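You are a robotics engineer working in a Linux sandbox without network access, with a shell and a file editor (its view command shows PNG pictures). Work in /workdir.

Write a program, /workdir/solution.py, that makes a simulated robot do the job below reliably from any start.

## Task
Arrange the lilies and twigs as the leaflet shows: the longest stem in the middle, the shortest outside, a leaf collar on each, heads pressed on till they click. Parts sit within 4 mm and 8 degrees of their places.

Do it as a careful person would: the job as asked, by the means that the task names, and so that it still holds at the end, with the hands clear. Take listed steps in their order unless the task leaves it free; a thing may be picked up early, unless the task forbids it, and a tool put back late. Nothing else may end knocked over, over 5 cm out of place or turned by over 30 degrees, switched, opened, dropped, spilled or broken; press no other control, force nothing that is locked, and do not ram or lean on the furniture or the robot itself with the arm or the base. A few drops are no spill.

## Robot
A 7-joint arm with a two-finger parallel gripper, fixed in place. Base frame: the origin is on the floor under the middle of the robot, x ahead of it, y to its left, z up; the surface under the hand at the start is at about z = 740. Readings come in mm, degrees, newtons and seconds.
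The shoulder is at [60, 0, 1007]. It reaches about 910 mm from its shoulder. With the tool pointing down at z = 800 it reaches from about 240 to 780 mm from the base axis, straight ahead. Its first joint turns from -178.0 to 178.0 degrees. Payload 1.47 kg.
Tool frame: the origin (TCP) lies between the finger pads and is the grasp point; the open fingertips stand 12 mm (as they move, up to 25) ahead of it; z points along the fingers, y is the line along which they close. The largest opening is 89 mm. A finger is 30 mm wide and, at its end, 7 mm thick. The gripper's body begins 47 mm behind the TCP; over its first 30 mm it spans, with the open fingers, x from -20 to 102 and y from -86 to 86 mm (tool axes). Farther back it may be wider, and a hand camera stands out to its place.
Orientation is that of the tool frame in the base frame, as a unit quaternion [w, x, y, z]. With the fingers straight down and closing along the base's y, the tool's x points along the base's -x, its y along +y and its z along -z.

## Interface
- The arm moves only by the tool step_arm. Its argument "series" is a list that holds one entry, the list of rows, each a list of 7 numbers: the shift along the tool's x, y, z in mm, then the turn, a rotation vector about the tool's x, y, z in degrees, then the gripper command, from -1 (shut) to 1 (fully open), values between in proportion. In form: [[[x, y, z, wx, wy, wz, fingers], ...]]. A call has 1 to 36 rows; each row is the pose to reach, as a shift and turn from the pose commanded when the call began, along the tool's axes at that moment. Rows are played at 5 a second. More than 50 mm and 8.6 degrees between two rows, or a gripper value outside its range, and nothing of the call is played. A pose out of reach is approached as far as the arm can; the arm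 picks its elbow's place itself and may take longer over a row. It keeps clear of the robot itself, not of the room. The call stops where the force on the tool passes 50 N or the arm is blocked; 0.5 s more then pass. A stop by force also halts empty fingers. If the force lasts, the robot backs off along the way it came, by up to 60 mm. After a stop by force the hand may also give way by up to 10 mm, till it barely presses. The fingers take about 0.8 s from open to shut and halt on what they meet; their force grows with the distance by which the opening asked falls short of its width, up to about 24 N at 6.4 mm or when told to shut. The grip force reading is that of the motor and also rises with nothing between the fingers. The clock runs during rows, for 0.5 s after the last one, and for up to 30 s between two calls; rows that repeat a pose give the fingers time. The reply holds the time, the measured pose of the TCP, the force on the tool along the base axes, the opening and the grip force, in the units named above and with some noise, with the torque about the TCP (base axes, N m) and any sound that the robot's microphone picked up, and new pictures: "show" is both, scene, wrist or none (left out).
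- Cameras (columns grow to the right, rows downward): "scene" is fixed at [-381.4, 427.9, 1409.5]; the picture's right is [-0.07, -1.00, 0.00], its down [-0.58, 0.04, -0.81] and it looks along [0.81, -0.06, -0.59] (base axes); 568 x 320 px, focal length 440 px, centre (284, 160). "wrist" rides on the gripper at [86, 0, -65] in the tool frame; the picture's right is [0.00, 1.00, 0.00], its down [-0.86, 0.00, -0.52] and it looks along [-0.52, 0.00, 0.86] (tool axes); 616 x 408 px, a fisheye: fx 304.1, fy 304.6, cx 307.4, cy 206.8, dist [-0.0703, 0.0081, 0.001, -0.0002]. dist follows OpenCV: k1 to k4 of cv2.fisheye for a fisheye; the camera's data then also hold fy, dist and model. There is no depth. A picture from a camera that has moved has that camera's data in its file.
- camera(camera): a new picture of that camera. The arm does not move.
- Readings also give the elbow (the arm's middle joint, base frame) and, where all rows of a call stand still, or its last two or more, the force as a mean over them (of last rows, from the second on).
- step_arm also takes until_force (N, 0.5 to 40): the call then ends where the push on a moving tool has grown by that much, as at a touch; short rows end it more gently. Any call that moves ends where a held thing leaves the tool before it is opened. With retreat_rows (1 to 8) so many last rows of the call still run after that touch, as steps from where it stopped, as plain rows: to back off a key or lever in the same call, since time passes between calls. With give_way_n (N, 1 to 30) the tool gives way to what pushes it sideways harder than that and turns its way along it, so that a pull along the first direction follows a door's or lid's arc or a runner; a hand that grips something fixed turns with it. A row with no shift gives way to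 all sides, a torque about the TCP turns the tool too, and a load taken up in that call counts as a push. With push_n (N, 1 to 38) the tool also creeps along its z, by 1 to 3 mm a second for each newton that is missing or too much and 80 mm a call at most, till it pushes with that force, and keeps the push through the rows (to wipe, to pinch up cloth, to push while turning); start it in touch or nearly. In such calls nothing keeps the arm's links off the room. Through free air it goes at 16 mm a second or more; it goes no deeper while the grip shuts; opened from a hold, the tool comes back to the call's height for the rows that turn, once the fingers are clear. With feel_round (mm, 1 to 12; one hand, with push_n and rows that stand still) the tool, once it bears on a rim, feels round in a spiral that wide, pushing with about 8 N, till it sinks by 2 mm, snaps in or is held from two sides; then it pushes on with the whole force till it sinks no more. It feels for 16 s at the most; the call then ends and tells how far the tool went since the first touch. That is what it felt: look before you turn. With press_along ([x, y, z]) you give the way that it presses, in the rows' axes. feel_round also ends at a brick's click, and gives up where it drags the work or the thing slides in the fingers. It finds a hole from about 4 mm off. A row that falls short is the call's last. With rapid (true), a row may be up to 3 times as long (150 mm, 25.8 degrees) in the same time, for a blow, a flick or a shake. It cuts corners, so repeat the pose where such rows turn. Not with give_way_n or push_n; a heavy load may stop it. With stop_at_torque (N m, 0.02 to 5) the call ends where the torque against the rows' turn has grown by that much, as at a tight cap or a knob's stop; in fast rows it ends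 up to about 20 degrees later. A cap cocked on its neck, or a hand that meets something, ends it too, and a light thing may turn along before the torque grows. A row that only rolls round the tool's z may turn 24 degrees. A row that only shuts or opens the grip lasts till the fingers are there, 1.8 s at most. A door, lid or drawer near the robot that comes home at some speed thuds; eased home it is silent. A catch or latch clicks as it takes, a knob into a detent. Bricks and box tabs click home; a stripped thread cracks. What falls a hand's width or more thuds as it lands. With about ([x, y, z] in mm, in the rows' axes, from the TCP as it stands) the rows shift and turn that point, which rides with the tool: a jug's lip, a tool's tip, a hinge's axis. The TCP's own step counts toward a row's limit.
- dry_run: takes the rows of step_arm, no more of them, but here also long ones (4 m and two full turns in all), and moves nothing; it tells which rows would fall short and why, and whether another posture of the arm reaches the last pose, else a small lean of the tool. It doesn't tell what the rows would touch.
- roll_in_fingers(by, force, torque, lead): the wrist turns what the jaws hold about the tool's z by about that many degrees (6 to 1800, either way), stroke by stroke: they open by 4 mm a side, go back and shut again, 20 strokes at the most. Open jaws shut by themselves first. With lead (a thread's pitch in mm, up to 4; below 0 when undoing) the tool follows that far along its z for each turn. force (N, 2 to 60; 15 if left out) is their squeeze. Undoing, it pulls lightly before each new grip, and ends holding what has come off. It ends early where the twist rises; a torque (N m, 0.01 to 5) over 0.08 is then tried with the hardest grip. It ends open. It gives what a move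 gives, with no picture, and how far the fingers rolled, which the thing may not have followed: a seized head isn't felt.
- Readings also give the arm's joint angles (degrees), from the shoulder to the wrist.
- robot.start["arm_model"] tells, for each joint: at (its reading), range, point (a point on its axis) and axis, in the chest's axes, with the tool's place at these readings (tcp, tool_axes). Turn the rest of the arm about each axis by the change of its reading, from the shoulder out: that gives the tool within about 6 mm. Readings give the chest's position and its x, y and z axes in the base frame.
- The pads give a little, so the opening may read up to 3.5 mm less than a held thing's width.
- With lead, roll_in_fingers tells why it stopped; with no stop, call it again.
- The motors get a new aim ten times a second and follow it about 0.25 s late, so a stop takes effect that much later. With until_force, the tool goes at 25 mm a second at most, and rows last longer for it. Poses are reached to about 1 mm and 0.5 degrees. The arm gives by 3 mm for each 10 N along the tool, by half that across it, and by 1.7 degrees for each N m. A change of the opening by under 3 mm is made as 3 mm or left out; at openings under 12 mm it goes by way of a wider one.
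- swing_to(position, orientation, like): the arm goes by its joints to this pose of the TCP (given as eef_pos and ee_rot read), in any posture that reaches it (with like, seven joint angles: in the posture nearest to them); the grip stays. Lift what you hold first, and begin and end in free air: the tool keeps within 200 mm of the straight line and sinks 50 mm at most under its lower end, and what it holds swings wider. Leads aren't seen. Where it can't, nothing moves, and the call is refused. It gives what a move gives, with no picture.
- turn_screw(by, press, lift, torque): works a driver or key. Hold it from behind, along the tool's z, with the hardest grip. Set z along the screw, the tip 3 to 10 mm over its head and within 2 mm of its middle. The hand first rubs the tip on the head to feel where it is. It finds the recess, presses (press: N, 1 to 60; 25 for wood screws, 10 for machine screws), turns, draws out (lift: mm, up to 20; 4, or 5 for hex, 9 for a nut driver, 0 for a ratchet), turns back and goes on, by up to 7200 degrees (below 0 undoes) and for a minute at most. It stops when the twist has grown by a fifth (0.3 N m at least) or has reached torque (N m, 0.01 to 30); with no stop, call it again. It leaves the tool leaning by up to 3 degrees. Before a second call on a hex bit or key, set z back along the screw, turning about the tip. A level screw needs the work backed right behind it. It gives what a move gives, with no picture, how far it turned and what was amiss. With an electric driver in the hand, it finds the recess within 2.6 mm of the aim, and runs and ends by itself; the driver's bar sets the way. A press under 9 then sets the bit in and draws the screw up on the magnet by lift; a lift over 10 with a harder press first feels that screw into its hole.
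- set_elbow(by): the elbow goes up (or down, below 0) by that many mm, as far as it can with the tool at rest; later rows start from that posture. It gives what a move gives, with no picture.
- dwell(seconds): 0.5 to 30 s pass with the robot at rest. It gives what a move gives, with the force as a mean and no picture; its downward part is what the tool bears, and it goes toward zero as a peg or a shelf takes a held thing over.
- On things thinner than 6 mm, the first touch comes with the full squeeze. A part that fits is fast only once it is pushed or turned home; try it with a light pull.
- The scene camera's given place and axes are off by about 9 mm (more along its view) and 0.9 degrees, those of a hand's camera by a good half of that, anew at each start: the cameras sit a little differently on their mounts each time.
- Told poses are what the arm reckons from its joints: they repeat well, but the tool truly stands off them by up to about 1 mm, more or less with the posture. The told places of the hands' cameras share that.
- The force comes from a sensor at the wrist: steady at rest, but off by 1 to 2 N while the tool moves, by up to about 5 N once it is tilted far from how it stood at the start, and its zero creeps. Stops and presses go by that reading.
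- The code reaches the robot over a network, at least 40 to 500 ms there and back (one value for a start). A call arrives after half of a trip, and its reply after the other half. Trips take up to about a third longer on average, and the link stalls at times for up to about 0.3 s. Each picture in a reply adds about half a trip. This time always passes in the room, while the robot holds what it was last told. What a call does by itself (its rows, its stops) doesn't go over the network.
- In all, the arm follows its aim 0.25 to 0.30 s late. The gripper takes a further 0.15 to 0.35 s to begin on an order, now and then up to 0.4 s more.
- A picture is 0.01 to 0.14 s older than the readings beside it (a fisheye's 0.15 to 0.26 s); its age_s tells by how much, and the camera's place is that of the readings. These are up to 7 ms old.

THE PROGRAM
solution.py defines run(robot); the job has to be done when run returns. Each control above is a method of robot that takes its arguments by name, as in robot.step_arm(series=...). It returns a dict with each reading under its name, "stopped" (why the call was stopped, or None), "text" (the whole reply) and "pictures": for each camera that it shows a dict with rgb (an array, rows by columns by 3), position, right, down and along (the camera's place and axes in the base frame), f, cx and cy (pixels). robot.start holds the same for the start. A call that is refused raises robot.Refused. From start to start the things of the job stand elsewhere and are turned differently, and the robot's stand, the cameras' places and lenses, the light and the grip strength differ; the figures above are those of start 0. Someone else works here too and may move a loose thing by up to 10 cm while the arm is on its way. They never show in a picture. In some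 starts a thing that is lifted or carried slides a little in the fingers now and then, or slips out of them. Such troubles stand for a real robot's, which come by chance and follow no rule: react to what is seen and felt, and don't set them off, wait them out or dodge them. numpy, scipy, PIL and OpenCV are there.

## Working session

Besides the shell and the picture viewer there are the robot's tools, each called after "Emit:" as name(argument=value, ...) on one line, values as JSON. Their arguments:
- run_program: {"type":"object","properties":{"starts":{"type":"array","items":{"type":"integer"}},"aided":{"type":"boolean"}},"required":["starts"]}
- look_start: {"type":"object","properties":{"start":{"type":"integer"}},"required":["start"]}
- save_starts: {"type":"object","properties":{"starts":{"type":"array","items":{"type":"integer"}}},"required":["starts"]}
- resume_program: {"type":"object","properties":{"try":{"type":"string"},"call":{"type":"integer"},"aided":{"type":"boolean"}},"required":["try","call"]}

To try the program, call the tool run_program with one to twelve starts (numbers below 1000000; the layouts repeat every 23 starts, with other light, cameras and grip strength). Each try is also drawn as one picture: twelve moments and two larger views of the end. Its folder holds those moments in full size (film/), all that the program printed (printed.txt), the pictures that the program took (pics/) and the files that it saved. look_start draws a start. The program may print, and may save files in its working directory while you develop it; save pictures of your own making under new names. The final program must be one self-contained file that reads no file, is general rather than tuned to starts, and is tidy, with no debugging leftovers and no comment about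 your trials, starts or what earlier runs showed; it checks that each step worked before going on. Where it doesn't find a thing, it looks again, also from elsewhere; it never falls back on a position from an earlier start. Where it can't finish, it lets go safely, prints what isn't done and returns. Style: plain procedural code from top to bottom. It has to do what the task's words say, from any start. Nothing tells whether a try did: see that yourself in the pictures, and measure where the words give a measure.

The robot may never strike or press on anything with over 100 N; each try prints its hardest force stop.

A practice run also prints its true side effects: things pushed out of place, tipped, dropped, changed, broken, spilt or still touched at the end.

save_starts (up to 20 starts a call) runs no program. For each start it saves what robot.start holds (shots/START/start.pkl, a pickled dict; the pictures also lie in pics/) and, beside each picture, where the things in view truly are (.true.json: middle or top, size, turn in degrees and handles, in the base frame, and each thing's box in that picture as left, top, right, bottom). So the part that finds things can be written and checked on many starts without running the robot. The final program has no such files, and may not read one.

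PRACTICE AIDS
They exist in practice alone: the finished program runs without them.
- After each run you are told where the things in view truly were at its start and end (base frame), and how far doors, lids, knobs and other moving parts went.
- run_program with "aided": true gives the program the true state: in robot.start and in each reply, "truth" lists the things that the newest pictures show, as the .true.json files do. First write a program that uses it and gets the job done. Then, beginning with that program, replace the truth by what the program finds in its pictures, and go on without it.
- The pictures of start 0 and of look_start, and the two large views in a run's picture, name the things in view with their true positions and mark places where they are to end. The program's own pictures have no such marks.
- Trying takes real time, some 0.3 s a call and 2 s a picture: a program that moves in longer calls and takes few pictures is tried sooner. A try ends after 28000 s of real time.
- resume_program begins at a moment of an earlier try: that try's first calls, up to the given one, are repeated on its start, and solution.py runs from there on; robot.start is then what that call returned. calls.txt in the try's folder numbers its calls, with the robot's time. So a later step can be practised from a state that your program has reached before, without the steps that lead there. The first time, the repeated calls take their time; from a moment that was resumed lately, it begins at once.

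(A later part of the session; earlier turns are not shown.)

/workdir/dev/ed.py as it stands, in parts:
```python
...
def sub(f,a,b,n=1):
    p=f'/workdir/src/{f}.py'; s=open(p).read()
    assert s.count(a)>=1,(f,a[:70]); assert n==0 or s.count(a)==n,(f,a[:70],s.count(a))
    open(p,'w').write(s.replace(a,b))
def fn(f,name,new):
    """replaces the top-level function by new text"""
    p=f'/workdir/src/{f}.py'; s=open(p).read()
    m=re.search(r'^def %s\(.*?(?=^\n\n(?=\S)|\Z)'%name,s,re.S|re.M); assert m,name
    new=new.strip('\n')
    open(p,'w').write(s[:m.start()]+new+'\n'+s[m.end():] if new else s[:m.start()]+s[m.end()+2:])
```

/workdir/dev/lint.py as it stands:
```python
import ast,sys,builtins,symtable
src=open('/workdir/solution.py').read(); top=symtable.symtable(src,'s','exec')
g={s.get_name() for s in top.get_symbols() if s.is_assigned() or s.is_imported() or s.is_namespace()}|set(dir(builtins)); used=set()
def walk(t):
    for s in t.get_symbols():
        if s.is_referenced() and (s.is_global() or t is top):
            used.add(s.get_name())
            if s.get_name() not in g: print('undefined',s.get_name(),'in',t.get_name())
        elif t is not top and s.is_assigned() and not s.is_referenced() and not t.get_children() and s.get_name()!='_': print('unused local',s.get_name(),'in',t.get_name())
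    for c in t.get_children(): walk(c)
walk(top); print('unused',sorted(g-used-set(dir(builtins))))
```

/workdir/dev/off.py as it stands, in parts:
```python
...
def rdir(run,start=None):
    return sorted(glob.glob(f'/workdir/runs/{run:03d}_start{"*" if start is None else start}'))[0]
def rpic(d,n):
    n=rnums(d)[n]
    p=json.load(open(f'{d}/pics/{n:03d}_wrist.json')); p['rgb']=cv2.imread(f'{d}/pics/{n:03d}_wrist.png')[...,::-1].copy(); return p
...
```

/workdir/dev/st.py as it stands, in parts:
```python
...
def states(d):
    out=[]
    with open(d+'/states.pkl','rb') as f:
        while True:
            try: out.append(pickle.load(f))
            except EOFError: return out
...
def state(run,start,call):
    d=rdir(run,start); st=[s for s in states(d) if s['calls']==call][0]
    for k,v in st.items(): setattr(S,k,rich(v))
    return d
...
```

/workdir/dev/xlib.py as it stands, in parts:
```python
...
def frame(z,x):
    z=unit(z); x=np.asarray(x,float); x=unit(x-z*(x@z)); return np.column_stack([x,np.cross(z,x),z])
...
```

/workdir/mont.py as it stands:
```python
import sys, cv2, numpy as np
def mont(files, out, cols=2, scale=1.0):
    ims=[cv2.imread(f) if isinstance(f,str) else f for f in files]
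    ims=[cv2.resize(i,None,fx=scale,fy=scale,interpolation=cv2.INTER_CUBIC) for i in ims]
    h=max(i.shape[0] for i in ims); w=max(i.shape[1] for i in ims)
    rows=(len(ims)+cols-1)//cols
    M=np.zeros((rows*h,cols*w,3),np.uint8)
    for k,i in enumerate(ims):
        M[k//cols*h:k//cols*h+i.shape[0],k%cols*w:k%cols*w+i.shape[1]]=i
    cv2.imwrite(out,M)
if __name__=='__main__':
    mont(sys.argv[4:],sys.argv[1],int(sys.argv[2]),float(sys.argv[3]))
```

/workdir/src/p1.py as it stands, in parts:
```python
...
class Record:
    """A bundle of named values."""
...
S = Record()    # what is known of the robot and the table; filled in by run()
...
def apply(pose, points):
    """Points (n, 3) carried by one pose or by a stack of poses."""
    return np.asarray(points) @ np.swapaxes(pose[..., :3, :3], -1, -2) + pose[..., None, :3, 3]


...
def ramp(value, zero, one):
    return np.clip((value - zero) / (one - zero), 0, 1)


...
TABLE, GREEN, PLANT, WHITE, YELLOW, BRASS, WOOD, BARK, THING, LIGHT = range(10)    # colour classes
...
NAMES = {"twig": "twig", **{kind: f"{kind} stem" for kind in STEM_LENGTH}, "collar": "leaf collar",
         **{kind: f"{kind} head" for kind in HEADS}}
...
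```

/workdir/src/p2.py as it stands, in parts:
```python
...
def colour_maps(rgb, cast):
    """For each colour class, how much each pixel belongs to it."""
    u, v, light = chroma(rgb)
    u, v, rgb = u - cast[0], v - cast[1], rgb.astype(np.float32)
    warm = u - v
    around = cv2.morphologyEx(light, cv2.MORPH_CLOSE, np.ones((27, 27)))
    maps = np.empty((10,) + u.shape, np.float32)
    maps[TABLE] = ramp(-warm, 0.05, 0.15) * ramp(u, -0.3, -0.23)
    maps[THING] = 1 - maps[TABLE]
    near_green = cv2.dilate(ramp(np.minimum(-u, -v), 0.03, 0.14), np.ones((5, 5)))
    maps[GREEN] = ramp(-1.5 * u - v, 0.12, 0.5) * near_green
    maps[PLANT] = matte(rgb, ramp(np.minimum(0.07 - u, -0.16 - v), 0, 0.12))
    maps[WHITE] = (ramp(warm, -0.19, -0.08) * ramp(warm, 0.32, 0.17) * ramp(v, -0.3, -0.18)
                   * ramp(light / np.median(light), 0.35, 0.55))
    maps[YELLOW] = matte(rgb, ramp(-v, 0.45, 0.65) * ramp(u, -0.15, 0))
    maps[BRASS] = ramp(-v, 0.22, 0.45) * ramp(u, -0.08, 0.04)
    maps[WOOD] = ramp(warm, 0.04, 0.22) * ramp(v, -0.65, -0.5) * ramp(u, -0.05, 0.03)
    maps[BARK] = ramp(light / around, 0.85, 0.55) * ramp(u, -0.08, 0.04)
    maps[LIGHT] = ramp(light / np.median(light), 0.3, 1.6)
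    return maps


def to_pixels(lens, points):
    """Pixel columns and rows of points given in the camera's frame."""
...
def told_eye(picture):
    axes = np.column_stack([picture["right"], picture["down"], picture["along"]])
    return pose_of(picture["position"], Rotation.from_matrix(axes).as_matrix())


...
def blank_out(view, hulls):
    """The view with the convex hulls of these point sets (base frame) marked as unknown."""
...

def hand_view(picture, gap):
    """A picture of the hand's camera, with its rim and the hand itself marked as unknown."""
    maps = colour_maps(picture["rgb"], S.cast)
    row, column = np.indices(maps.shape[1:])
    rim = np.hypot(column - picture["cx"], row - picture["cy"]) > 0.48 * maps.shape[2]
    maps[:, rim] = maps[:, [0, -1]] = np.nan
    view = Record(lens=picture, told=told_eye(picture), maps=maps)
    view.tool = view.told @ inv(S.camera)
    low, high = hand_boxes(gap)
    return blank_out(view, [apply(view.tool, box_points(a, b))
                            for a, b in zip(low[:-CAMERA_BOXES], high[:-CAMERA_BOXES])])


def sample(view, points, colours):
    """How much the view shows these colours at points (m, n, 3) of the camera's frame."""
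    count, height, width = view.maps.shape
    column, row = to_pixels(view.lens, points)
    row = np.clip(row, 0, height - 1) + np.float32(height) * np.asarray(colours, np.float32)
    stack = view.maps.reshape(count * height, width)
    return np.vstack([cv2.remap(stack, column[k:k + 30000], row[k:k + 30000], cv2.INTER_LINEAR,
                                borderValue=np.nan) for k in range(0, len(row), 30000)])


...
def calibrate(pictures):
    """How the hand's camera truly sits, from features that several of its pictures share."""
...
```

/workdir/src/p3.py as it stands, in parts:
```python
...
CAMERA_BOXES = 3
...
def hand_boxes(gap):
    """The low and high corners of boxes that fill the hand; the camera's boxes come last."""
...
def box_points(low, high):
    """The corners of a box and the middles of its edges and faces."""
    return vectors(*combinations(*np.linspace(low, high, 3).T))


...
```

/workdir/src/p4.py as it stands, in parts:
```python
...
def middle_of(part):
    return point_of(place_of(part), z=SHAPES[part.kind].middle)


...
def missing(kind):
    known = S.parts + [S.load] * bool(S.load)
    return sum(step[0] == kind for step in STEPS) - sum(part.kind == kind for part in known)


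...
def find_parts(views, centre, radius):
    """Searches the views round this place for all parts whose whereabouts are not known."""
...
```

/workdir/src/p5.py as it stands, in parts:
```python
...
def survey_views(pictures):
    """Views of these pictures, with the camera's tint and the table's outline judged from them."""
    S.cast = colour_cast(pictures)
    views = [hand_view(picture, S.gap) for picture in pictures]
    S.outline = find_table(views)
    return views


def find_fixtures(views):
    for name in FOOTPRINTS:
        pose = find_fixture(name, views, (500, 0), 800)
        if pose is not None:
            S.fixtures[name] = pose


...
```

```bash
cd /workdir && cat src/p7.py; cat dev/hook.py
```

```text
# ---------------------------------------------------------------- taking a part

# How unsure a part's seat in the fingers is, when it is snug and when it has slid.
IN_HAND_SPREADS = {"twig": ((1, 0.5, 0.7, 1.5, 0.7, 5), (3, 0.7, 5, 2.5, 5, 20)),
                   "stem": ((0.7, 0.3, 0.7, 0.4, 0.7, 0), (2, 0.4, 5, 0.7, 5, 0)),
                   "collar": ((0.8, 0.3, 0.5, 0.7, 1.2, 2), (4, 0.5, 3, 4, 10, 8)),
                   "head": ((1, 0.5, 1, 1.5, 2, 3), (4, 0.7, 4, 3, 10, 6))}


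def see_part(part, views, spread):
    """Measures a loose part afresh; one that fits badly may have been turned over or aside."""
    others = all_but(part)
    clear = unconfused(views, part)
    if match(shape_at(part.kind, part.pose), part.pose, clear)[1] < 0.5:
        clear = views
    pose, score = refit(part.kind, part.pose, clear, spread, 2 * spread)
    log_fit('part', part.kind, part.pose, pose, score, clear)  #D
    if score < GOOD_MATCH[part.kind] + 0.15 and part.step is None:
        known, S.parts = S.parts, others[:]
        find_parts(views, middle_of(part), 50)
        for found in S.parts[len(others):]:
            if found.kind == part.kind and found.score > score + 0.08:
                pose, score = found.pose, found.score
                log_fit('anew', part.kind, part.pose, pose, score, clear)  #D
        S.parts = known
    latest, seen = match(shape_at(part.kind, pose), pose, clear[-1:])
    if score < FAIR_MATCH or seen > 0.25 and latest < POOR_MATCH:
        lose(part)
        raise Trouble(f"the {NAMES[part.kind]} is not where it was")
    part.pose = pose


def approach(part, grasp, places):
    """Brings the open fingers near the part, looking at it on the way; gives the grasp to use."""
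    if not 15 < S.order < 35:
        set_fingers(25)
    views = []
    for attempt in range(4):
        travel(grasp.tool @ shift(z=-70), grasp.joints)
        if views:
            set_fingers(grasp.opening)
            views = views[:2] + [look(grasp.tool @ shift(z=-42))]
            see_part(part, views, 1)
        else:
            views = look_twice(grasp.tool @ shift(z=-70))
            check_fixtures(views)
            review(views, middle_of(part))
            if part not in S.parts:
                raise Trouble(f"the {NAMES[part.kind]} has been moved")
            see_part(part, views, 3)
        before, grasp = grasp, plan_grasp(part, places, grasp)
        if grasp is None:
            raise Trouble(f"the {NAMES[part.kind]} cannot be taken as it lies")
        distance, angle = apart(before.tool, grasp.tool)
        if len(views) == 3 and distance < 8 and angle < 12 and grasp.width == before.width:
            return grasp
        if angle > 60 and attempt < 2:
            views = []
    travel(grasp.tool @ shift(z=-70), grasp.joints)
    set_fingers(grasp.opening)
    return grasp


def grip(part, grasp, places):
    """Closes the fingers on a part, with a grasp that lets it be put at one of the places."""
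    part.failures += 1
    grasp = approach(part, grasp, places)
    part.tried.append(grasp.style)
    go(grasp.tool @ shift(z=-36))
    feel_toward(grasp.tool, 5)
    if apart(tool_pose(), grasp.tool)[0] > 4:
        raise Trouble(f"the fingers met something on their way to the {NAMES[part.kind]}")
    set_fingers(0)
    log('gap', S.gap, grasp.width, vec6(inv(grasp.tool) @ tool_pose()))  #D
    slack = 2.5 + 0.08 * grasp.width
    if not -slack < S.gap - grasp.width < (1.3 if part.kind == "collar" else slack):
        set_fingers(grasp.opening)
        raise Trouble(f"the fingers did not close on the {NAMES[part.kind]} as planned")
    S.parts.remove(part)
    short = (inv(tool_pose()) @ grasp.tool)[:3, 3] * [1, 0, 1]
    S.load = Record(kind=part.kind, part=part, grasp=grasp, failures=0,
                    in_hand=pose_of(short) @ grasp.in_hand)


def take(part, grasp, places):
    """Grips a part and lifts it clear."""
    grip(part, grasp, places)
    way = part.pose[:3, 2] if part.pose[2, 2] > 0.9 else UP
    height = 75 if over_fixture("stand", part.pose[None, :3, 3])[0] else 55
    if not feel_toward(pose_of(height * way) @ tool_pose(), 8, 5):
        raise Trouble(f"the {NAMES[part.kind]} caught on something")


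def see_load(views):
    """Measures how the part sits in the fingers, from what these views have in common."""
    shape, before, pivot = SHAPES[S.load.kind], S.load.in_hand, S.load.grasp.pivot
    still = [Record(lens=views[0].lens, told=S.camera, maps=np.min([v.maps for v in views], 0))]
    snug, slid = IN_HAND_SPREADS[SORTS[S.load.kind]]
    poses = [fit(shape, before, still, snug, pivot=pivot, trust=0.004),
             fit(shape, fit(shape, before, still, slid, band=3, pivot=pivot, trust=0.004), still,
                 snug, pivot=pivot, trust=0.002)]
    scores = [match(shape, pose, still)[0] for pose in poses]
    S.load.in_hand = poses[int(scores[1] > scores[0] + 0.05)]
    log_fit('load', S.load.kind, before, S.load.in_hand, scores, views)  #D


# ---------------------------------------------------------------- checking what is in place

def parts_in(socket):
    return [part for part in S.parts if part.step is not None and STEPS[part.step][1] == socket]


def see_stand(views):
    """Measures the stand afresh by its sockets, if enough of them show well."""
    shape, before = SHAPES["sockets"], S.fixtures["stand"]
    poses = [fit(shape, pose, views, (1.2, 1.2, 0, 0, 0, 0.3), 10, trust=0.003)
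             for pose in (before, fit(shape, before, views, (5, 5, 0, 0, 0, 1.5), 8, band=3))]
    scores, seen = np.transpose([match(shape, pose, views) for pose in poses])
    best = int(scores[1] > scores[0] + 0.05)
    if scores[best] > 0.16 and seen.min() * len(views) > 0.8:
        S.fixtures["stand"] = poses[best]
    log_fit('stand', 'stand', before, S.fixtures["stand"], (*scores, seen.min() * len(views)), views)  #D


def see_placed(part, views):
    """Measures a part that is in place, which may lean a little in its socket.

    A rod takes along what it carries. Gives how well the part shows, and whether enough of it
    is in view to judge by."""
    kind, socket, _ = STEPS[part.step]
    stand, before, views = S.fixtures["stand"], place_of(part), unconfused(views, part)
    shape, pivot = shape_at(kind, before), shift(z=14 - (inv(place_of(stem_in(socket))) @ before)[2, 3])
    spread = (0.7, 0.7, 0, 1.8, 1.8, 0) if kind in RODS else (1, 1, 2, 1.2, 1.2, 5)
    pose = fit(shape, before, views, spread, pivot=pivot, trust=0.003)
    if kind == "collar" and match(shape, pose, views)[0] < GOOD_MATCH[kind]:
        spin, height = combinations(np.arange(0, 180, 10), np.arange(0, 40, 8))
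        other = max(nominal_pose(part.step) @ shift(z=height) @ turn(z=spin),
                    key=lambda trial: np.prod(match(shape, trial, views)))
        other = fit(shape, other, views, spread, pivot=pivot, trust=0.003)
        pose = other if match(shape, other, views)[0] > GOOD_MATCH[kind] else pose
    score, seen = match(shape, pose, views)
    in_view = seen * len(views) > 0.3
    if score > FAIR_MATCH and in_view and pose[:3, 2] @ (stand @ SOCKETS[socket])[:3, 2] > cos(7):
        change = inv(stand) @ pose @ inv(part.pose)
        for moved in parts_in(socket) if kind in RODS else [part]:
            moved.pose = change @ moved.pose
    log_fit('placed%d' % socket, kind, before, pose, (score, seen, *(misfit(part) if kind not in RODS else ())), views)  #D
    return score, in_view


def misfit(part):
    """How much too high a collar or a head sits, and how far it is turned off its direction."""
    error, period = inv(nominal_pose(part.step)) @ place_of(part), 180 if part.kind == "collar" else 60
    return error[2, 3], (bearing(error[:3, 0]) + period / 2) % period - period / 2


def is_askew(part):
    if part.kind != "collar" or part.step is None:
        return False
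    height, twist = misfit(part)
    return height > 3.5 or abs(twist) > (7 if len(parts_in(STEPS[part.step][1])) > 2 else 5)


def confirm(part, views):
    """Makes sure that a part is in its place, in doubt by looks from the sides; else it is lost."""
    score, in_view = see_placed(part, views)
    if score > FAIR_MATCH and in_view and not is_askew(part):
        return
    score, in_view = see_placed(part, look_around(middle_of(part), 230, (-45, 45), tilt=45))
    if score < 0.26 and in_view:
        for gone in parts_in(STEPS[part.step][1]) if part.kind in RODS else [part]:
            lose(gone)
        raise Trouble(f"a {NAMES[part.kind]} is not in its place")


def inspect():
    """Looks over the whole arrangement; the stems show by what they carry."""
    views = look_around(point_of(S.fixtures["stand"], z=120), 330, (-40, 40), tilt=35)
    check_fixtures(views)
    for part in [part for part in S.parts if part.kind not in STEM_LENGTH]:
        confirm(part, views)


# ---------------------------------------------------------------- putting a part in place

def see_place(step, views):
    """Measures the socket or the stem that is to take the part in the fingers."""
    kind, socket, _ = STEPS[step]
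    views = [blank_out(view, [piece for piece, _ in pieces_of(kind, view.tool @ S.load.in_hand)])
             for view in views]
    see_stand(views)
    if kind not in RODS:
        score, in_view = see_placed(stem_in(socket), views)
        if score < 0.26 and in_view:
            confirm(stem_in(socket), [])
            raise Trouble("the stem was hard to see")


def plan_for_load(places):
    plan = plan_put(S.load, S.load.grasp, S.load.in_hand, places)
    if plan is None:
        S.load.failures += 2
        raise Trouble(f"the {NAMES[S.load.kind]} cannot be put down as it is held")
    return plan


def tool_over(plan, height=0.0):
    """The tool's pose that holds the part this far over its place."""
    return pose_of(height * plan.way) @ plan.pose @ inv(S.load.in_hand)


def height_over(plan):
    return (tool_pose()[:3, 3] - tool_over(plan)[:3, 3]) @ plan.way


def line_up(step):
    """Brings the part just over its place, looking at both on the way; gives the plan."""
    plan = plan_for_load(places_for(step))
    for _ in range(3):
        travel(plan.hover, plan.joints)
        views = look_twice(plan.hover)
        check_fixtures(views)
        see_load(views)
        see_place(step, views)
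        before, plan = plan, plan_for_load(places_for(step))
        if apart(before.hover, plan.hover)[1] < 20:
            break
    travel(plan.hover, plan.joints)
    relative = inv(nominal_pose(step)) @ plan.pose
    for _ in range(3):
        near = tool_over(plan, plan.entry + 15)
        views = views[:2] + look_twice(near, 20)
        see_load(views[2:])
        see_place(step, views)
        plan.pose = nominal_pose(step) @ relative
        if apart(near, tool_over(plan, plan.entry + 15))[0] < 7:
            break
    return plan


def engage(plan):
    """Lowers the part until it has gone in, trying a little aside whenever it meets the rim.

    The trials begin where the last part of its kind went in."""
    kind, aim = S.load.kind, plan.pose
    across = unit(np.cross(plan.way, tool_pose()[:3, 1]))
    sideways = np.array([across, np.cross(plan.way, across)])
    inside = 8 if kind == "collar" else plan.entry - min(12, 0.55 * plan.entry)
    lattice = np.transpose(combinations(range(-2, 3), range(-2, 3))) @ [[1.7, 0], [0.85, 1.47]]
    offsets = sorted(lattice[norm(lattice, axis=1) < 3.5],
                     key=lambda offset: norm((offset - S.offsets[SORTS[kind]]) * [1, 1.3]))
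    for offset in offsets[:14]:
        plan.pose = pose_of(offset @ sideways) @ aim
        go(tool_over(plan, plan.entry + 7))
        free = feel_toward(tool_over(plan, -2), 4.5, 2)
        log('engage', offset, free, 'height %.1f of %.1f' % (height_over(plan), plan.entry), S.reading['force'])  #D
        if height_over(plan) < inside:
            S.offsets[SORTS[kind]] = 0.6 * offset
            return
        go(tool_over(plan, max(plan.entry, height_over(plan)) + 7))
    raise Trouble(f"the {NAMES[kind]} does not go in")


def press_home(plan):
    """Presses a head on until it clicks."""
    for force in (18, 26):
        if not S.clicked:
            free = feel_toward(pose_of(-(3 + 0.4 * force) * plan.way) @ tool_pose(), force, 0.4)
            log('press', free, S.clicked, 'height %.1f' % height_over(plan), S.reading['force'])  #D
    if not S.clicked:
        go(pose_of((plan.entry + 25) * plan.way) @ tool_pose(), 10)
        raise Trouble("the head did not click")


def draw_away(end):
    """Draws the empty hand toward this pose, as far as the arm reaches with ease."""
    way = between(tool_pose(), end, np.linspace(0.5, 1, 6))
    feel_toward(way[np.nonzero(reach_left(way) > 6)[0].max(initial=0)], 6, 5)


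def let_go(plan, step=None):
    """Opens the fingers and draws the hand away; gives the part."""
    load, S.load = S.load, None
    part, pose = load.part, tool_pose() @ load.in_hand
    if step is not None:
        spin = bearing((inv(nominal_pose(step)) @ pose)[:3, 0])
        pose = inv(S.fixtures["stand"]) @ nominal_pose(step) @ turn(z=spin)
    part.pose, part.step, part.failures = pose, step, 0
    S.parts.append(part)
    set_fingers(load.grasp.opening)
    here = tool_pose()
    draw_away(here @ shift(z=-65) if plan.along_tool else pose_of(65 * plan.way) @ here)
    return part


def check_placed(part):
    views = look_twice(tool_pose())
    see_stand(views)
    confirm(part, views)


def put(step):
    """Puts the part in the fingers in its place and checks it there."""
    plan = line_up(step)
    S.clicked = False
    engage(plan)
    if S.load.kind in HEADS:
        press_home(plan)
    check_placed(let_go(plan, step))


def straighten(collar):
    """Turns a collar to its direction by pushing a leaf, which also lets it slide down."""
    def next_nudge():
        height, twist = misfit(collar)
        plan = plan_nudge(collar, 10 if height > 3.5 and abs(twist) < 5 else -0.95 * twist)
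        if plan is None:
            raise Trouble("a leaf collar sits askew and cannot be reached")
        travel(plan.hover, plan.joints)
        return plan

    collar.failures += 1
    set_fingers(0)
    views = look_twice(next_nudge().hover)
    check_fixtures(views)
    see_stand(views)
    see_placed(collar, views)
    if not is_askew(collar):
        return
    plan = next_nudge()
    if not feel_toward(plan.push[0], 4):
        raise Trouble("the fingers met something on their way to a leaf")
    send(inv(tool_pose()) @ plan.push[1:], until_force=4)
    collar.pose = collar.pose @ turn(z=plan.angle)
    go(plan.off, 10)
    draw_away(plan.off @ shift(z=-55))
    check_placed(collar)


# ---------------------------------------------------------------- making parts easier to take

def set_aside():
    """Puts the part in the fingers back in the rack, or down on a free spot of the table."""
    plan = plan_for_load(spare_places(S.load.part))
    for _ in range(2):
        travel(plan.hover, plan.joints)
        views = look_twice(plan.hover, 20)
        see_load(views)
        before, plan = plan, plan_for_load(spare_places(S.load.part))
        if apart(before.hover, plan.hover)[0] < 60:
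            break
    travel(plan.hover, plan.joints)
    if plan.entry:
        engage(plan)
    else:
        go(tool_over(plan, 10))
        feel_toward(tool_over(plan, -14), 4, 2)
    let_go(plan)


def move_aside(part):
    """Lays a part where it is easy to take; tells whether there was a way to do so."""
    part.pose, step, part.step = place_of(part), part.step, None
    places = spare_places(part)
    grasp = plan_grasp(part, places)
    if grasp is None:
        if step is not None:
            part.pose, part.step = inv(S.fixtures["stand"]) @ part.pose, step
        return False
    take(part, grasp, places)
    set_aside()
    return True


def free_up(parts):
    """Lays one of these parts better, if need be after moving away what hems it in."""
    for part in parts:
        if move_aside(part):
            return
    for part in parts:
        def distance(other):
            return norm((middle_of(other) - middle_of(part))[:2]) - 40 * (other.kind in RODS)
        near = [other for other in S.parts if other is not part and distance(other) < 100
                and (other.step is None or other.kind == "twig")]
        for other in sorted(near, key=distance):
            if move_aside(other) and move_aside(part):
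                return
    lose(parts[0])
    raise Trouble(f"no {NAMES[parts[0].kind]} can be taken as it lies")


def in_the_way(part):
    """Whether a loose part lies on the stand, or would be hard to take once the rods stand there."""
    if part.step is not None or part.failures > 2:
        return False
    if over_fixture("stand", hull_points(part.kind, part.pose)).any():
        return True
    near = over_fixture("stand", middle_of(part)[None], 140)[0]
    if not near or next_step() > 0 or part.kind in RODS or part.tried:
        return False
    known = S.parts
    S.parts = known + rods_in_place()
    cost = min((grasp.cost for grasp in feasible_grasps(part, direct=True)), default=np.inf)
    S.parts = known
    return cost > 90


# ---------------------------------------------------------------- the job

def fetch(step):
    """Takes a part for this step, or else makes one easier to take."""
    kind, places = STEPS[step][0], places_for(step)
    if not loose_parts(kind):
        search_table(kind)
    options = [(plan_grasp(part, places), part) for part in loose_parts(kind) if part.failures < 3]
    options = [(grasp.cost + 60 * part.failures, grasp, part) for grasp, part in options if grasp]
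    if options:
        _, grasp, part = min(options, key=lambda option: option[0])
        take(part, grasp, places)
    else:
        free_up(sorted(loose_parts(kind), key=lambda part: part.failures))


def next_step():
    return min(set(range(len(STEPS) + 1)) - {part.step for part in S.parts})


def askew_collars():
    return [part for part in S.parts if is_askew(part)]


def advance(step):
    """Does the next thing that the job calls for; tells whether all is done."""
    if S.load and (step == len(STEPS) or S.load.kind != STEPS[step][0] or S.load.failures > 2):
        return set_aside()
    if not S.load:
        search_last_seen()
        for collar in askew_collars():
            if collar.failures < 5:
                return straighten(collar)
        for part in filter(in_the_way, S.parts[:]):
            if move_aside(part):
                return False
        if step == len(STEPS):
            inspect()
            return all(collar.failures >= 5 for collar in askew_collars())
        fetch(step)
    if S.load:
        put(step)
    return False


def work():
    """Goes through the leaflet's steps, beginning a step again whenever it does not work out."""
    tries, setback = np.zeros(len(STEPS) + 1, int), None
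    while tries[step := next_step()] < 14:
        tries[step] += 1
        try:
            log_step(step)  #D
            if setback:
                setback = None
                back_away()
            if advance(step):
                log('tries', tries.tolist())  #D
                return
        except (Trouble, S.robot.Refused, ValueError) as trouble:
            log('TROUBLE', trouble, __import__('traceback').format_exc() if isinstance(trouble, ValueError) else '')  #D
            setback = trouble
            if S.load:
                S.load.failures += 1
    raise Trouble(setback or "a step took too many tries")


def let_go_safely():
    """Puts down whatever is still held and takes the hand up out of the way."""
    for action in (set_aside, put_down_here):
        if S.load:
            with suppress(Trouble, S.robot.Refused):
                back_away()
                action()
    with suppress(Trouble, S.robot.Refused):
        if clearance(tool_pose()[None])[0] < 40:
            look_around(point_of(S.fixtures["stand"], z=120), 400)


def put_down_here():
    feel_toward(shift(z=S.table - tool_pose()[2, 3]) @ tool_pose(), 4, 8)
    let_go(Record(way=UP, along_tool=True))


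def report():
    placed = {part.step for part in S.parts}
    for step, (kind, socket, _) in enumerate(STEPS):
        if step not in placed:
            print(f"Not done: the {NAMES[kind]} at socket {socket + 1}.")
    for collar in askew_collars():
        print(f"Not done: the leaf collar at socket {STEPS[collar.step][1] + 1} sits askew.")
    if next_step() == len(STEPS) and not askew_collars():
        print("All twigs, stems, collars and heads are in place.")


def begin(robot):
    S.robot, S.load, S.clicked = robot, None, False
    note(robot.start)
    S.order, S.arm = FULL_GAP, arm_model(robot.start)
    S.camera, S.mount = inv(tool_pose()) @ told_eye(robot.start["pictures"]["wrist"]), np.eye(4)
    S.table, S.fixtures, S.parts, S.last_seen = 740, {}, [], []
    S.floor, S.offsets = S.table + 280, dict.fromkeys(SORTS.values(), 0)


def run(robot):
    begin(robot)
    try:
        first_survey()
        work()
    except (Trouble, robot.Refused) as trouble:
        print(f"Giving up: {trouble}.")
    if "stand" in S.fixtures:
        let_go_safely()
    report()


# dev hook
import pickle as _pk, time as _tm
np.set_printoptions(precision=1, suppress=True, linewidth=200)
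S.calls = -1; S.pics = -1; S.t0 = _tm.time()
def vec6(T): return np.r_[T[:3,3],rotation_vector(T)]
def log(*a):
    with open('log.txt','a') as f: print(*a,file=f)
def log_reply(r):
    S.calls += 1; S.pics += 'wrist' in (r.get('pictures') or {})
    h=[l for l in r['text'].splitlines() if l.startswith('heard')]
    with open('replies.txt','a') as f: print(S.calls,r['t'],r['eef_pos'],r['force'],r['finger_gap'],r.get('grasp_force'),np.round(r['joint angles']),r.get('stopped'),h,file=f)
    if r.get('stopped') and 'force on the tool changed' not in r['stopped'] or h: log('  call',S.calls,r.get('stopped'),h)
    if r.get('truth'): S.truth=r['truth']
def log_view(v):
    v.number=S.pics; v.gap=S.gap
def _true(kind,pose):
    T=getattr(S,'truth',None)
    if not T or kind not in NAMES: return ''
    c={'twig':106.5,'collar':15.3,'white':31.5,'yellow':31.5}.get(kind) or STEM_LENGTH[kind]/2
    p=point_of(pose,z=c); T=[t for t in T if kind in t['name']]
    if not T: return ''
    t=min(T,key=lambda t:norm(p-t['centre']))
    return 'ERR %s tilt %.0f/%s yaw %.0f/%s'%(p-t['centre'],np.degrees(np.arccos(min(1,pose[2,2]))),t['tilt'],bearing(pose[:3,0]),t['yaw'])
def log_fit(tag,kind,before,after,score,views):
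    world=tool_pose()@after if tag=='load' else after
    d=inv(before)@after
    if tag=='load': d=inv(S.load.grasp.pivot)@d@S.load.grasp.pivot
    log('  fit',tag,kind,'#%d p%d'%(S.calls,S.pics),'d',vec6(d),'score',' '.join('%.2f'%x for x in np.ravel(score)),_true(kind,world))
    with open('fits.pkl','ab') as f: _pk.dump(dict(tag=tag,kind=kind,call=S.calls,before=before,after=after,score=score,views=[(v.number,v.gap) for v in views],tool=tool_pose(),
        cast=S.cast,mount=S.mount,camera=S.camera,pivot=S.load.grasp.pivot if S.load else None,in_hand=S.load.in_hand if S.load else None,truth=getattr(S,'truth',None),
        parts=[(p.kind,place_of(p),p.step) for p in S.parts],fixtures=dict(S.fixtures)),f)
def log_world():
    log('world call',S.calls,'t',S.reading['t'],'mount',np.round(vec6(S.mount),2).tolist(),'table',S.table,{k:missing(k) for k in NAMES if missing(k)},'stand',vec6(S.fixtures['stand']))
    _pk.dump((S.fixtures,[vars(p) for p in S.parts],S.outline,S.cast,S.mount,S.camera),open('world.pkl','wb'))
def log_grasps(*a): pass

def _plain(x):
    if isinstance(x,Record): return ('Record',{k:_plain(v) for k,v in vars(x).items()})
    if isinstance(x,list): return [_plain(v) for v in x]
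    return x
def _rich(x):
    if isinstance(x,tuple) and len(x)==2 and isinstance(x[0],str) and x[0]=='Record': return Record(**{k:_rich(v) for k,v in x[1].items()})
    if isinstance(x,list): return [_rich(v) for v in x]
    return x
def log_step(step):
    log('=== step', step, STEPS[step:step+1], 'call', S.calls, 't %.0f real %.0f'%(S.reading['t'],_tm.time()-S.t0))
    st={k:_plain(v) for k,v in vars(S).items() if k not in ('robot','reading','truth','t0')}
    st['reading']={k:v for k,v in S.reading.items() if k in ('ee_rot','eef_pos','joint angles','finger_gap','t','stopped','force')}
    with open('states.pkl','ab') as f: _pk.dump(st,f)
DEFAULTS={'offsets':dict.fromkeys(SORTS.values(),0)}
```

```bash
cd /workdir && ls dev runs runs/024_start36 | head -120; cat dev/st.py; grep -n "world call\|=== step 0" runs/02[0-4]*/log.txt | cut -c1-200; grep -n "\.maps" src/*.py
```

```text
dev:
_resume.py
ba.py
cal0.npy
cal1.npy
cal10.npy
cal11.npy
cal12.npy
cal13.npy
cal14.npy
cal15.npy
cal16.npy
cal17.npy
cal18.npy
cal19.npy
cal2.npy
cal20.npy
cal21.npy
cal22.npy
cal3.npy
cal4.npy
cal5.npy
cal6.npy
cal7.npy
cal8.npy
cal9.npy
cam.py
cg.py
e1.py
e2.py
e3.py
e4.py
e5.py
e6.py
e7.py
ed.py
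hook.py
jp.py
kin.py
lint.py
mk19.py
off.py
rs.py
s5.py
sf.py
sheet.py
st.py
sv.py
t1.py
t10.py
t11.py
t12.py
t13.py
t14.py
t15.py
t16.py
t2.py
t3.py
t4.py
t5.py
t6.py
t7.py
t8.py
t9.py
top.py
world0.pkl
world1.pkl
world10.pkl
world11.pkl
world12.pkl
world13.pkl
world14.pkl
world15.pkl
world16.pkl
world17.pkl
world18.pkl
world19.pkl
world2.pkl
world20.pkl
world21.pkl
world22.pkl
world3.pkl
world4.pkl
world5.pkl
world6.pkl
world7.pkl
world8.pkl
world9.pkl
x1.py
x2.py
xlib.py

runs:
003_start1
004_start1
005_start5
006_start5
007_start5
008_start5
009_start0
009_start2
010_start1
010_start10
010_start11
010_start12
010_start3
010_start4
010_start5
010_start6
010_start7
010_start8
010_start9
011_start13
011_start14
011_start15
011_start16
011_start17
011_start18
011_start19
011_start20
# load a state of a run into S:  state(run,start,call)
exec(open('/workdir/dev/off.py').read())
def states(d):
    out=[]
    with open(d+'/states.pkl','rb') as f:
        while True:
            try: out.append(pickle.load(f))
            except EOFError: return out
def rich(x):
    if isinstance(x,tuple) and len(x)==2 and isinstance(x[0],str) and x[0]=='Record': return Record(**{k:rich(v) for k,v in x[1].items()})
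    if isinstance(x,list): return [rich(v) for v in x]
    return x
def state(run,start,call):
    d=rdir(run,start); st=[s for s in states(d) if s['calls']==call][0]
    for k,v in st.items(): setattr(S,k,rich(v))
    return d
import re
def at_call(d,call):
    """sets the reading to that of a call that has a fit"""
    F=[f for f in rfits(d) if f['call']>=call][0]
    l=[l for l in open(d+'/replies.txt') if l.startswith('%d '%F['call'])][0]; q=np.array(re.findall(r'\[([^\]]*)\]',l)[2].split(),float)
    x,y,z,w=Rotation.from_matrix(F['tool'][:3,:3]).as_quat(); S.reading={'ee_rot':[w,x,y,z],'eef_pos':F['tool'][:3,3],'joint angles':q,'stopped':None,'t':0}
    return F
runs/021_start23/log.txt:21:world call 26 t 71.8 mount [4.39, 4.04, -2.91, -0.19, -0.51, 0.15] table 740 {} stand [419.8 327.5 740.    0.    0.  -60.1]
runs/021_start23/log.txt:22:=== step 0 [('twig', 5, 0)] call 26 t 72 real 79
runs/021_start23/log.txt:30:=== step 0 [('twig', 5, 0)] call 50 t 160 real 120
runs/021_start25/log.txt:24:world call 40 t 108.0 mount [-1.16, 2.28, -6.65, -0.38, 0.45, 0.13] table 740 {} stand [527.4 343.5 740.    0.    0.  163.9]
runs/021_start25/log.txt:25:=== step 0 [('twig', 5, 0)] call 40 t 108 real 92
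runs/021_start25/log.txt:34:=== step 0 [('twig', 5, 0)] call 52 t 168 real 116
runs/021_start25/log.txt:43:=== step 0 [('twig', 5, 0)] call 78 t 238 real 159
runs/023_start26/log.txt:21:world call 28 t 87.5 mount [2.72, 1.55, -4.64, -0.07, -0.04, -0.11] table 740 {} stand [457.9 411.  740.    0.    0.  136.9]
runs/023_start26/log.txt:22:=== step 0 [('twig', 5, 0)] call 28 t 88 real 88
runs/023_start26/log.txt:26:=== step 0 [('twig', 5, 0)] call 38 t 146 real 124
runs/023_start26/log.txt:34:=== step 0 [('twig', 5, 0)] call 60 t 230 real 189
runs/023_start31/log.txt:22:world call 26 t 80.2 mount [-5.66, 2.99, -2.68, 0.02, 0.33, 0.31] table 740 {} stand [ 439.3  296.4  740.    -0.    -0.  -141.1]
runs/023_start31/log.txt:23:=== step 0 [('twig', 5, 0)] call 26 t 80 real 90
runs/023_start41/log.txt:20:world call 22 t 62.6 mount [0.28, 3.49, 0.01, 0.07, 0.38, 0.9] table 740 {} stand [446.4 409.  740.    0.    0.   46.1]
runs/023_start41/log.txt:21:=== step 0 [('twig', 5, 0)] call 22 t 63 real 72
runs/023_start41/log.txt:29:=== step 0 [('twig', 5, 0)] call 45 t 140 real 109
runs/023_start48/log.txt:24:world call 28 t 83.0 mount [3.48, -7.06, -7.41, 0.28, -0.09, -0.15] table 740 {} stand [527.2 341.6 740.    0.    0.  163.7]
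runs/023_start48/log.txt:25:=== step 0 [('twig', 5, 0)] call 28 t 83 real 92
runs/023_start48/log.txt:33:=== step 0 [('twig', 5, 0)] call 49 t 163 real 127
runs/023_start48/log.txt:39:=== step 0 [('twig', 5, 0)] call 51 t 171 real 135
runs/023_start48/log.txt:61:=== step 0 [('twig', 5, 0)] call 90 t 254 real 187
runs/024_start36/log.txt:22:world call 35 t 97.2 mount [2.31, -4.39, 3.23, 0.19, -0.09, -0.31] table 740 {} stand [ 451.4  -99.8  740.    -0.    -0.  -174.7]
runs/024_start36/log.txt:23:=== step 0 [('twig', 5, 0)] call 35 t 97 real 687
runs/024_start36/log.txt:32:=== step 0 [('twig', 5, 0)] call 65 t 188 real 736
src/p2.py:83:    mask = np.zeros(view.maps.shape[1:], np.uint8)
src/p2.py:88:    return Record(**{**vars(view), "maps": np.where(hidden, np.float32(np.nan), view.maps)})
src/p2.py:106:    count, height, width = view.maps.shape
src/p2.py:109:    stack = view.maps.reshape(count * height, width)
src/p7.py:99:    still = [Record(lens=views[0].lens, told=S.camera, maps=np.min([v.maps for v in views], 0))]
```

```bash
cd /workdir && cat dev/off.py dev/ed.py build.py; cat dev/sv.py | head -40; grep -n "maps" dev/*.py | cut -c1-160 | head -20
```

```text
import sys,time,importlib; sys.path[:0]=['/workdir/dev','/workdir']
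import glob,pickle
from cam import survey,load
from mont import mont
for f in sorted(glob.glob('/workdir/src/p?.py')): exec(compile(open(f).read(),f,'exec'))
np.set_printoptions(precision=2, suppress=True, linewidth=170)
import os; DEBUG=os.environ.get("D")
def log(*a):
    if DEBUG: print(*a)
def log_grasps(*a): pass
S.load=None; S.floor=740
def rpose(r):
    w,x,y,z=r['ee_rot']; return pose_of(r['eef_pos'],Rotation.from_quat([x,y,z,w]).as_matrix())
def setup(shots,cal=True):
    shots=[r for r in shots if 'wrist' in r['pictures']]
    pics=[r['pictures']['wrist'] for r in shots]
    S.camera=inv(rpose(shots[0]))@told_eye(pics[0]); S.cast=colour_cast(pics)
    S.mount=calibrate(pics) if cal is True else shift(*cal[:3])@turn(*cal[3:])
    return [hand_view(p,r['finger_gap']) for p,r in zip(pics,shots)]
def vec6(T): return np.r_[T[:3,3],rotation_vector(T)]
def draw(view,items,centre=None,size=60,out=300):
    c=centre if centre is not None else point_of(items[0][1],z=SHAPES[items[0][0]].middle)
    E=inv(eye_of(view)); l=apply(E,[c]); u,v=[float(a[0]) for a in to_pixels(view.lens,l)]; h=size*304/norm(l); k=out/(2*h)
    M=np.array([[k,0,-(u-h)*k],[0,k,-(v-h)*k]])
    im=cv2.warpAffine(np.ascontiguousarray(view.lens['rgb'][...,::-1]),M,(out,out),flags=cv2.INTER_CUBIC)
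    im=np.clip(im*1.25,0,255).astype(np.uint8)
    for kind,pose in items:
        a,b,col,_=outline(shape_at(kind,pose) if pose[2,3]>700 else SHAPES[kind],inv(E@pose)[:3,3]); p=apply(E@pose,(a+b)[:len(a)//2]/2)
        for x,y in zip(*to_pixels(view.lens,p)): cv2.circle(im,(int(round((x-u+h)*k*16)),int(round((y-v+h)*k*16))),16,(0,0,255),-1,cv2.LINE_AA,4)
    return im
def maps_im(view):
    m=np.nan_to_num(view.maps,nan=0); col=np.array([[120,60,20],[0,200,0],[0,55,130],[255,255,255],[0,230,255],[0,0,0],[30,70,110],[255,0,255],[0,0,0],[0,0,0]])
    im=np.clip(np.einsum('kij,kc->ijc',m,col),0,255).astype(np.uint8); im[np.isnan(view.maps[0])]=(0,0,90); return im
import json
def rdir(run,start=None):
    return sorted(glob.glob(f'/workdir/runs/{run:03d}_start{"*" if start is None else start}'))[0]
def rpic(d,n):
    n=rnums(d)[n]
    p=json.load(open(f'{d}/pics/{n:03d}_wrist.json')); p['rgb']=cv2.imread(f'{d}/pics/{n:03d}_wrist.png')[...,::-1].copy(); return p
def rnums(d): return sorted(int(os.path.basename(f).split('_')[0]) for f in glob.glob(d+'/pics/*_wrist.json'))
def rfits(d):
    out=[]
    with open(d+'/fits.pkl','rb') as f:
        while True:
            try: out.append(pickle.load(f))
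            except EOFError: return out
def rviews(d,F,tool=False):
    S.cast,S.mount,S.camera=F['cast'],F['mount'],F['camera']
    V=[hand_view(rpic(d,n),g) for n,g in F['views']]
    return [Record(**{**vars(v),'told':S.camera}) for v in V] if tool else V
import re
def sub(f,a,b,n=1):
    p=f'/workdir/src/{f}.py'; s=open(p).read()
    assert s.count(a)>=1,(f,a[:70]); assert n==0 or s.count(a)==n,(f,a[:70],s.count(a))
    open(p,'w').write(s.replace(a,b))
def fn(f,name,new):
    """replaces the top-level function by new text"""
    p=f'/workdir/src/{f}.py'; s=open(p).read()
    m=re.search(r'^def %s\(.*?(?=^\n\n(?=\S)|\Z)'%name,s,re.S|re.M); assert m,name
    new=new.strip('\n')
    open(p,'w').write(s[:m.start()]+new+'\n'+s[m.end():] if new else s[:m.start()]+s[m.end()+2:])
import glob,sys,re
src=''.join(open(f).read() for f in sorted(glob.glob('/workdir/src/p?.py')))
if len(sys.argv)>1 and sys.argv[1]=='final':
    src=''.join(l for l in src.splitlines(True) if not l.rstrip().endswith('#D'))
else:
    src+=open('/workdir/dev/hook.py').read()
    for extra in sys.argv[1:]: src+=open(extra).read()
compile(src,'solution.py','exec')
open('/workdir/solution.py','w').write(src)
print(len(src.splitlines()),'lines')
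# sv.py run start call:tag[:size[:nviews]] -> v/sf.png with load and rods overlaid
exec(open('/workdir/dev/t9.py').read().split("if __name__")[0])
d=rdir(int(sys.argv[1]),sys.argv[2]); FS=rfits(d); ims=[]
for a in sys.argv[3:]:
    c,tag,*rest=a.split(':'); F=[f for f in FS if f['call']==int(c) and f['tag'].startswith(tag)][0]
    L=[f for f in FS if f['call']==int(c) and f['tag']=='load']
    V=rviews(d,F); size=float(rest[0]) if rest else 60
    for v in V[-int(rest[1]) if len(rest)>1 else -3:]:
        items=[(F['kind'],F['after'])]+[(l['kind'],v.tool@l['after']) for l in L]
        ims.append(draw(v,items,point_of(F['after'],z=STEM_LENGTH.get(F['kind'],30)),size,400))
while len(ims)%3 and len(ims)>3: ims.append(ims[0]*0)
cv2.imwrite('/workdir/v/sf.png',np.vstack([np.hstack(ims[i:i+3]) for i in range(0,len(ims),3)]))
dev/off.py:31:def maps_im(view):
dev/off.py:32:    m=np.nan_to_num(view.maps,nan=0); col=np.array([[120,60,20],[0,200,0],[0,55,130],[255,255,255],[0,230,255],[0,0,0],[30,70,110],[255,0,255],[0,
dev/off.py:33:    im=np.clip(np.einsum('kij,kc->ijc',m,col),0,255).astype(np.uint8); im[np.isnan(view.maps[0])]=(0,0,90); return im
dev/t11.py:5:    m=Record(**vars(v)); m.lens=dict(v.lens); m.lens['rgb']=(np.nan_to_num(v.maps[BRASS])[...,None]*[200,200,200]).astype(np.uint8)
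dev/t4.py:7:        v2=Record(**vars(v)); v2.lens=dict(v.lens); m=np.nan_to_num(v.maps); v2.lens['rgb']=(np.stack([m[col],m[GREEN],m[PLANT]],-1)*200).astype(np.
```

```bash
cd /workdir && cp -r src src_v4 && cat > dev/t17.py <<'EOF'
# offline first survey of a run: time, memory, result
exec(open('/workdir/dev/st.py').read())
import resource
run,start=int(sys.argv[1]),sys.argv[2]
d=rdir(run,start); st=states(d)[0]; state(run,start,st['calls']); true=S.parts; fx=S.fixtures
pics=[rpic(d,n) for n in range(1,st['pics']+1)]
S.gap=88.8; S.fixtures={}; S.parts=[]
t=time.process_time(); S.mount=calibrate(pics); t1=time.process_time(); views=survey_views(pics); t2=time.process_time(); find_fixtures(views); t3=time.process_time()
find_parts(views,np.array([450,0,0]),950); t4=time.process_time()
print(len(pics),'pics; cal %.1f views %.1f fixtures %.1f parts %.1f'%(t1-t,t2-t1,t3-t2,t4-t3),'peak MB',resource.getrusage(resource.RUSAGE_SELF).ru_maxrss//1024)
print({k:missing(k) for k in NAMES if missing(k)}, 'max dev', max(min(norm(middle_of(p)-middle_of(q)) for q in true if q.kind==p.kind) for p in S.parts))
EOF
python dev/t17.py 24 36
python - <<'EOF'
exec(open('/workdir/dev/ed.py').read())
sub('p2','''    maps[LIGHT] = ramp(light / np.median(light), 0.3, 1.6)
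    return maps''','''    maps[LIGHT] = ramp(light / np.median(light), 0.3, 1.6)
    return np.round(255 * maps).astype(np.uint8)''')
sub('p2','"""For each colour class, how much each pixel belongs to it."""','"""For each colour class, how much each pixel belongs to it, from 0 to 255."""')
sub('p2','''    mask = np.zeros(view.maps.shape[1:], np.uint8)''','''    mask = np.zeros(view.known.shape, np.uint8)''')
sub('p2','''"maps": np.where(hidden, np.float32(np.nan), view.maps)})''','''"known": np.where(hidden, np.float32(np.nan), view.known)})''')
fn('p2','hand_view','''
def hand_view(picture, gap):
    """A picture of the hand's camera as colour maps.

    known is 1 where they tell of the room, and NaN at the picture's rim and on the hand itself."""
    maps = colour_maps(picture["rgb"], S.cast)
    known = np.ones(maps.shape[1:], np.float32)
    row, column = np.indices(known.shape)
    known[np.hypot(column - picture["cx"], row - picture["cy"]) > 0.48 * known.shape[1]] = np.nan
    known[[0, -1]] = np.nan
    view = Record(lens=picture, told=told_eye(picture), maps=maps, known=known)
    view.tool = view.told @ inv(S.camera)
    low, high = hand_boxes(gap)
    return blank_out(view, [apply(view.tool, box_points(a, b))
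                            for a, b in zip(low[:-CAMERA_BOXES], high[:-CAMERA_BOXES])])


def pixel_values(image, column, row):
    return np.vstack([cv2.remap(image, column[k:k + 30000], row[k:k + 30000], cv2.INTER_LINEAR,
                                borderMode=cv2.BORDER_REPLICATE) for k in range(0, len(row), 30000)])
''')
fn('p2','sample','''
def sample(view, points, colours):
    """How much the view shows these colours at points (m, n, 3) of the camera's frame."""
    height, width = view.known.shape
    column, row = to_pixels(view.lens, points)
    values = pixel_values(view.maps.reshape(-1, width), column, row + height * np.float32(colours))
    return values * pixel_values(view.known, column, row) / 255
''')
sub('p7','''    still = [Record(lens=views[0].lens, told=S.camera, maps=np.min([v.maps for v in views], 0))]''','''    still = [Record(lens=views[0].lens, told=S.camera, maps=np.min([v.maps for v in views], 0),
                    known=np.min([v.known for v in views], 0))]''')
s=open('dev/off.py').read()
s=s.replace("m=np.nan_to_num(view.maps,nan=0);","m=view.maps/255.;").replace("im[np.isnan(view.maps[0])]","im[np.isnan(view.known)]")
open('dev/off.py','w').write(s)
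EOF
python dev/t17.py 24 36
```

```text
14 pics; cal 7.5 views 1.6 fixtures 3.5 parts 16.5 peak MB 559
{} max dev 0.08067071873560269
14 pics; cal 7.1 views 1.1 fixtures 2.8 parts 17.9 peak MB 251
{} max dev 0.2069732233427271
```

```bash
cd /workdir && python - <<'EOF'
exec(open('/workdir/dev/ed.py').read())
sub('p2','    known[[0, -1]] = np.nan\n','    known[[0, -1]] = known[:, [0, -1]] = np.nan\n')
EOF
python build.py && python dev/lint.py | grep -v "unused local" | head
```

```text
2440 lines
unused ['DEFAULTS', 'log_grasps', 'run', 'stem_shape']
```

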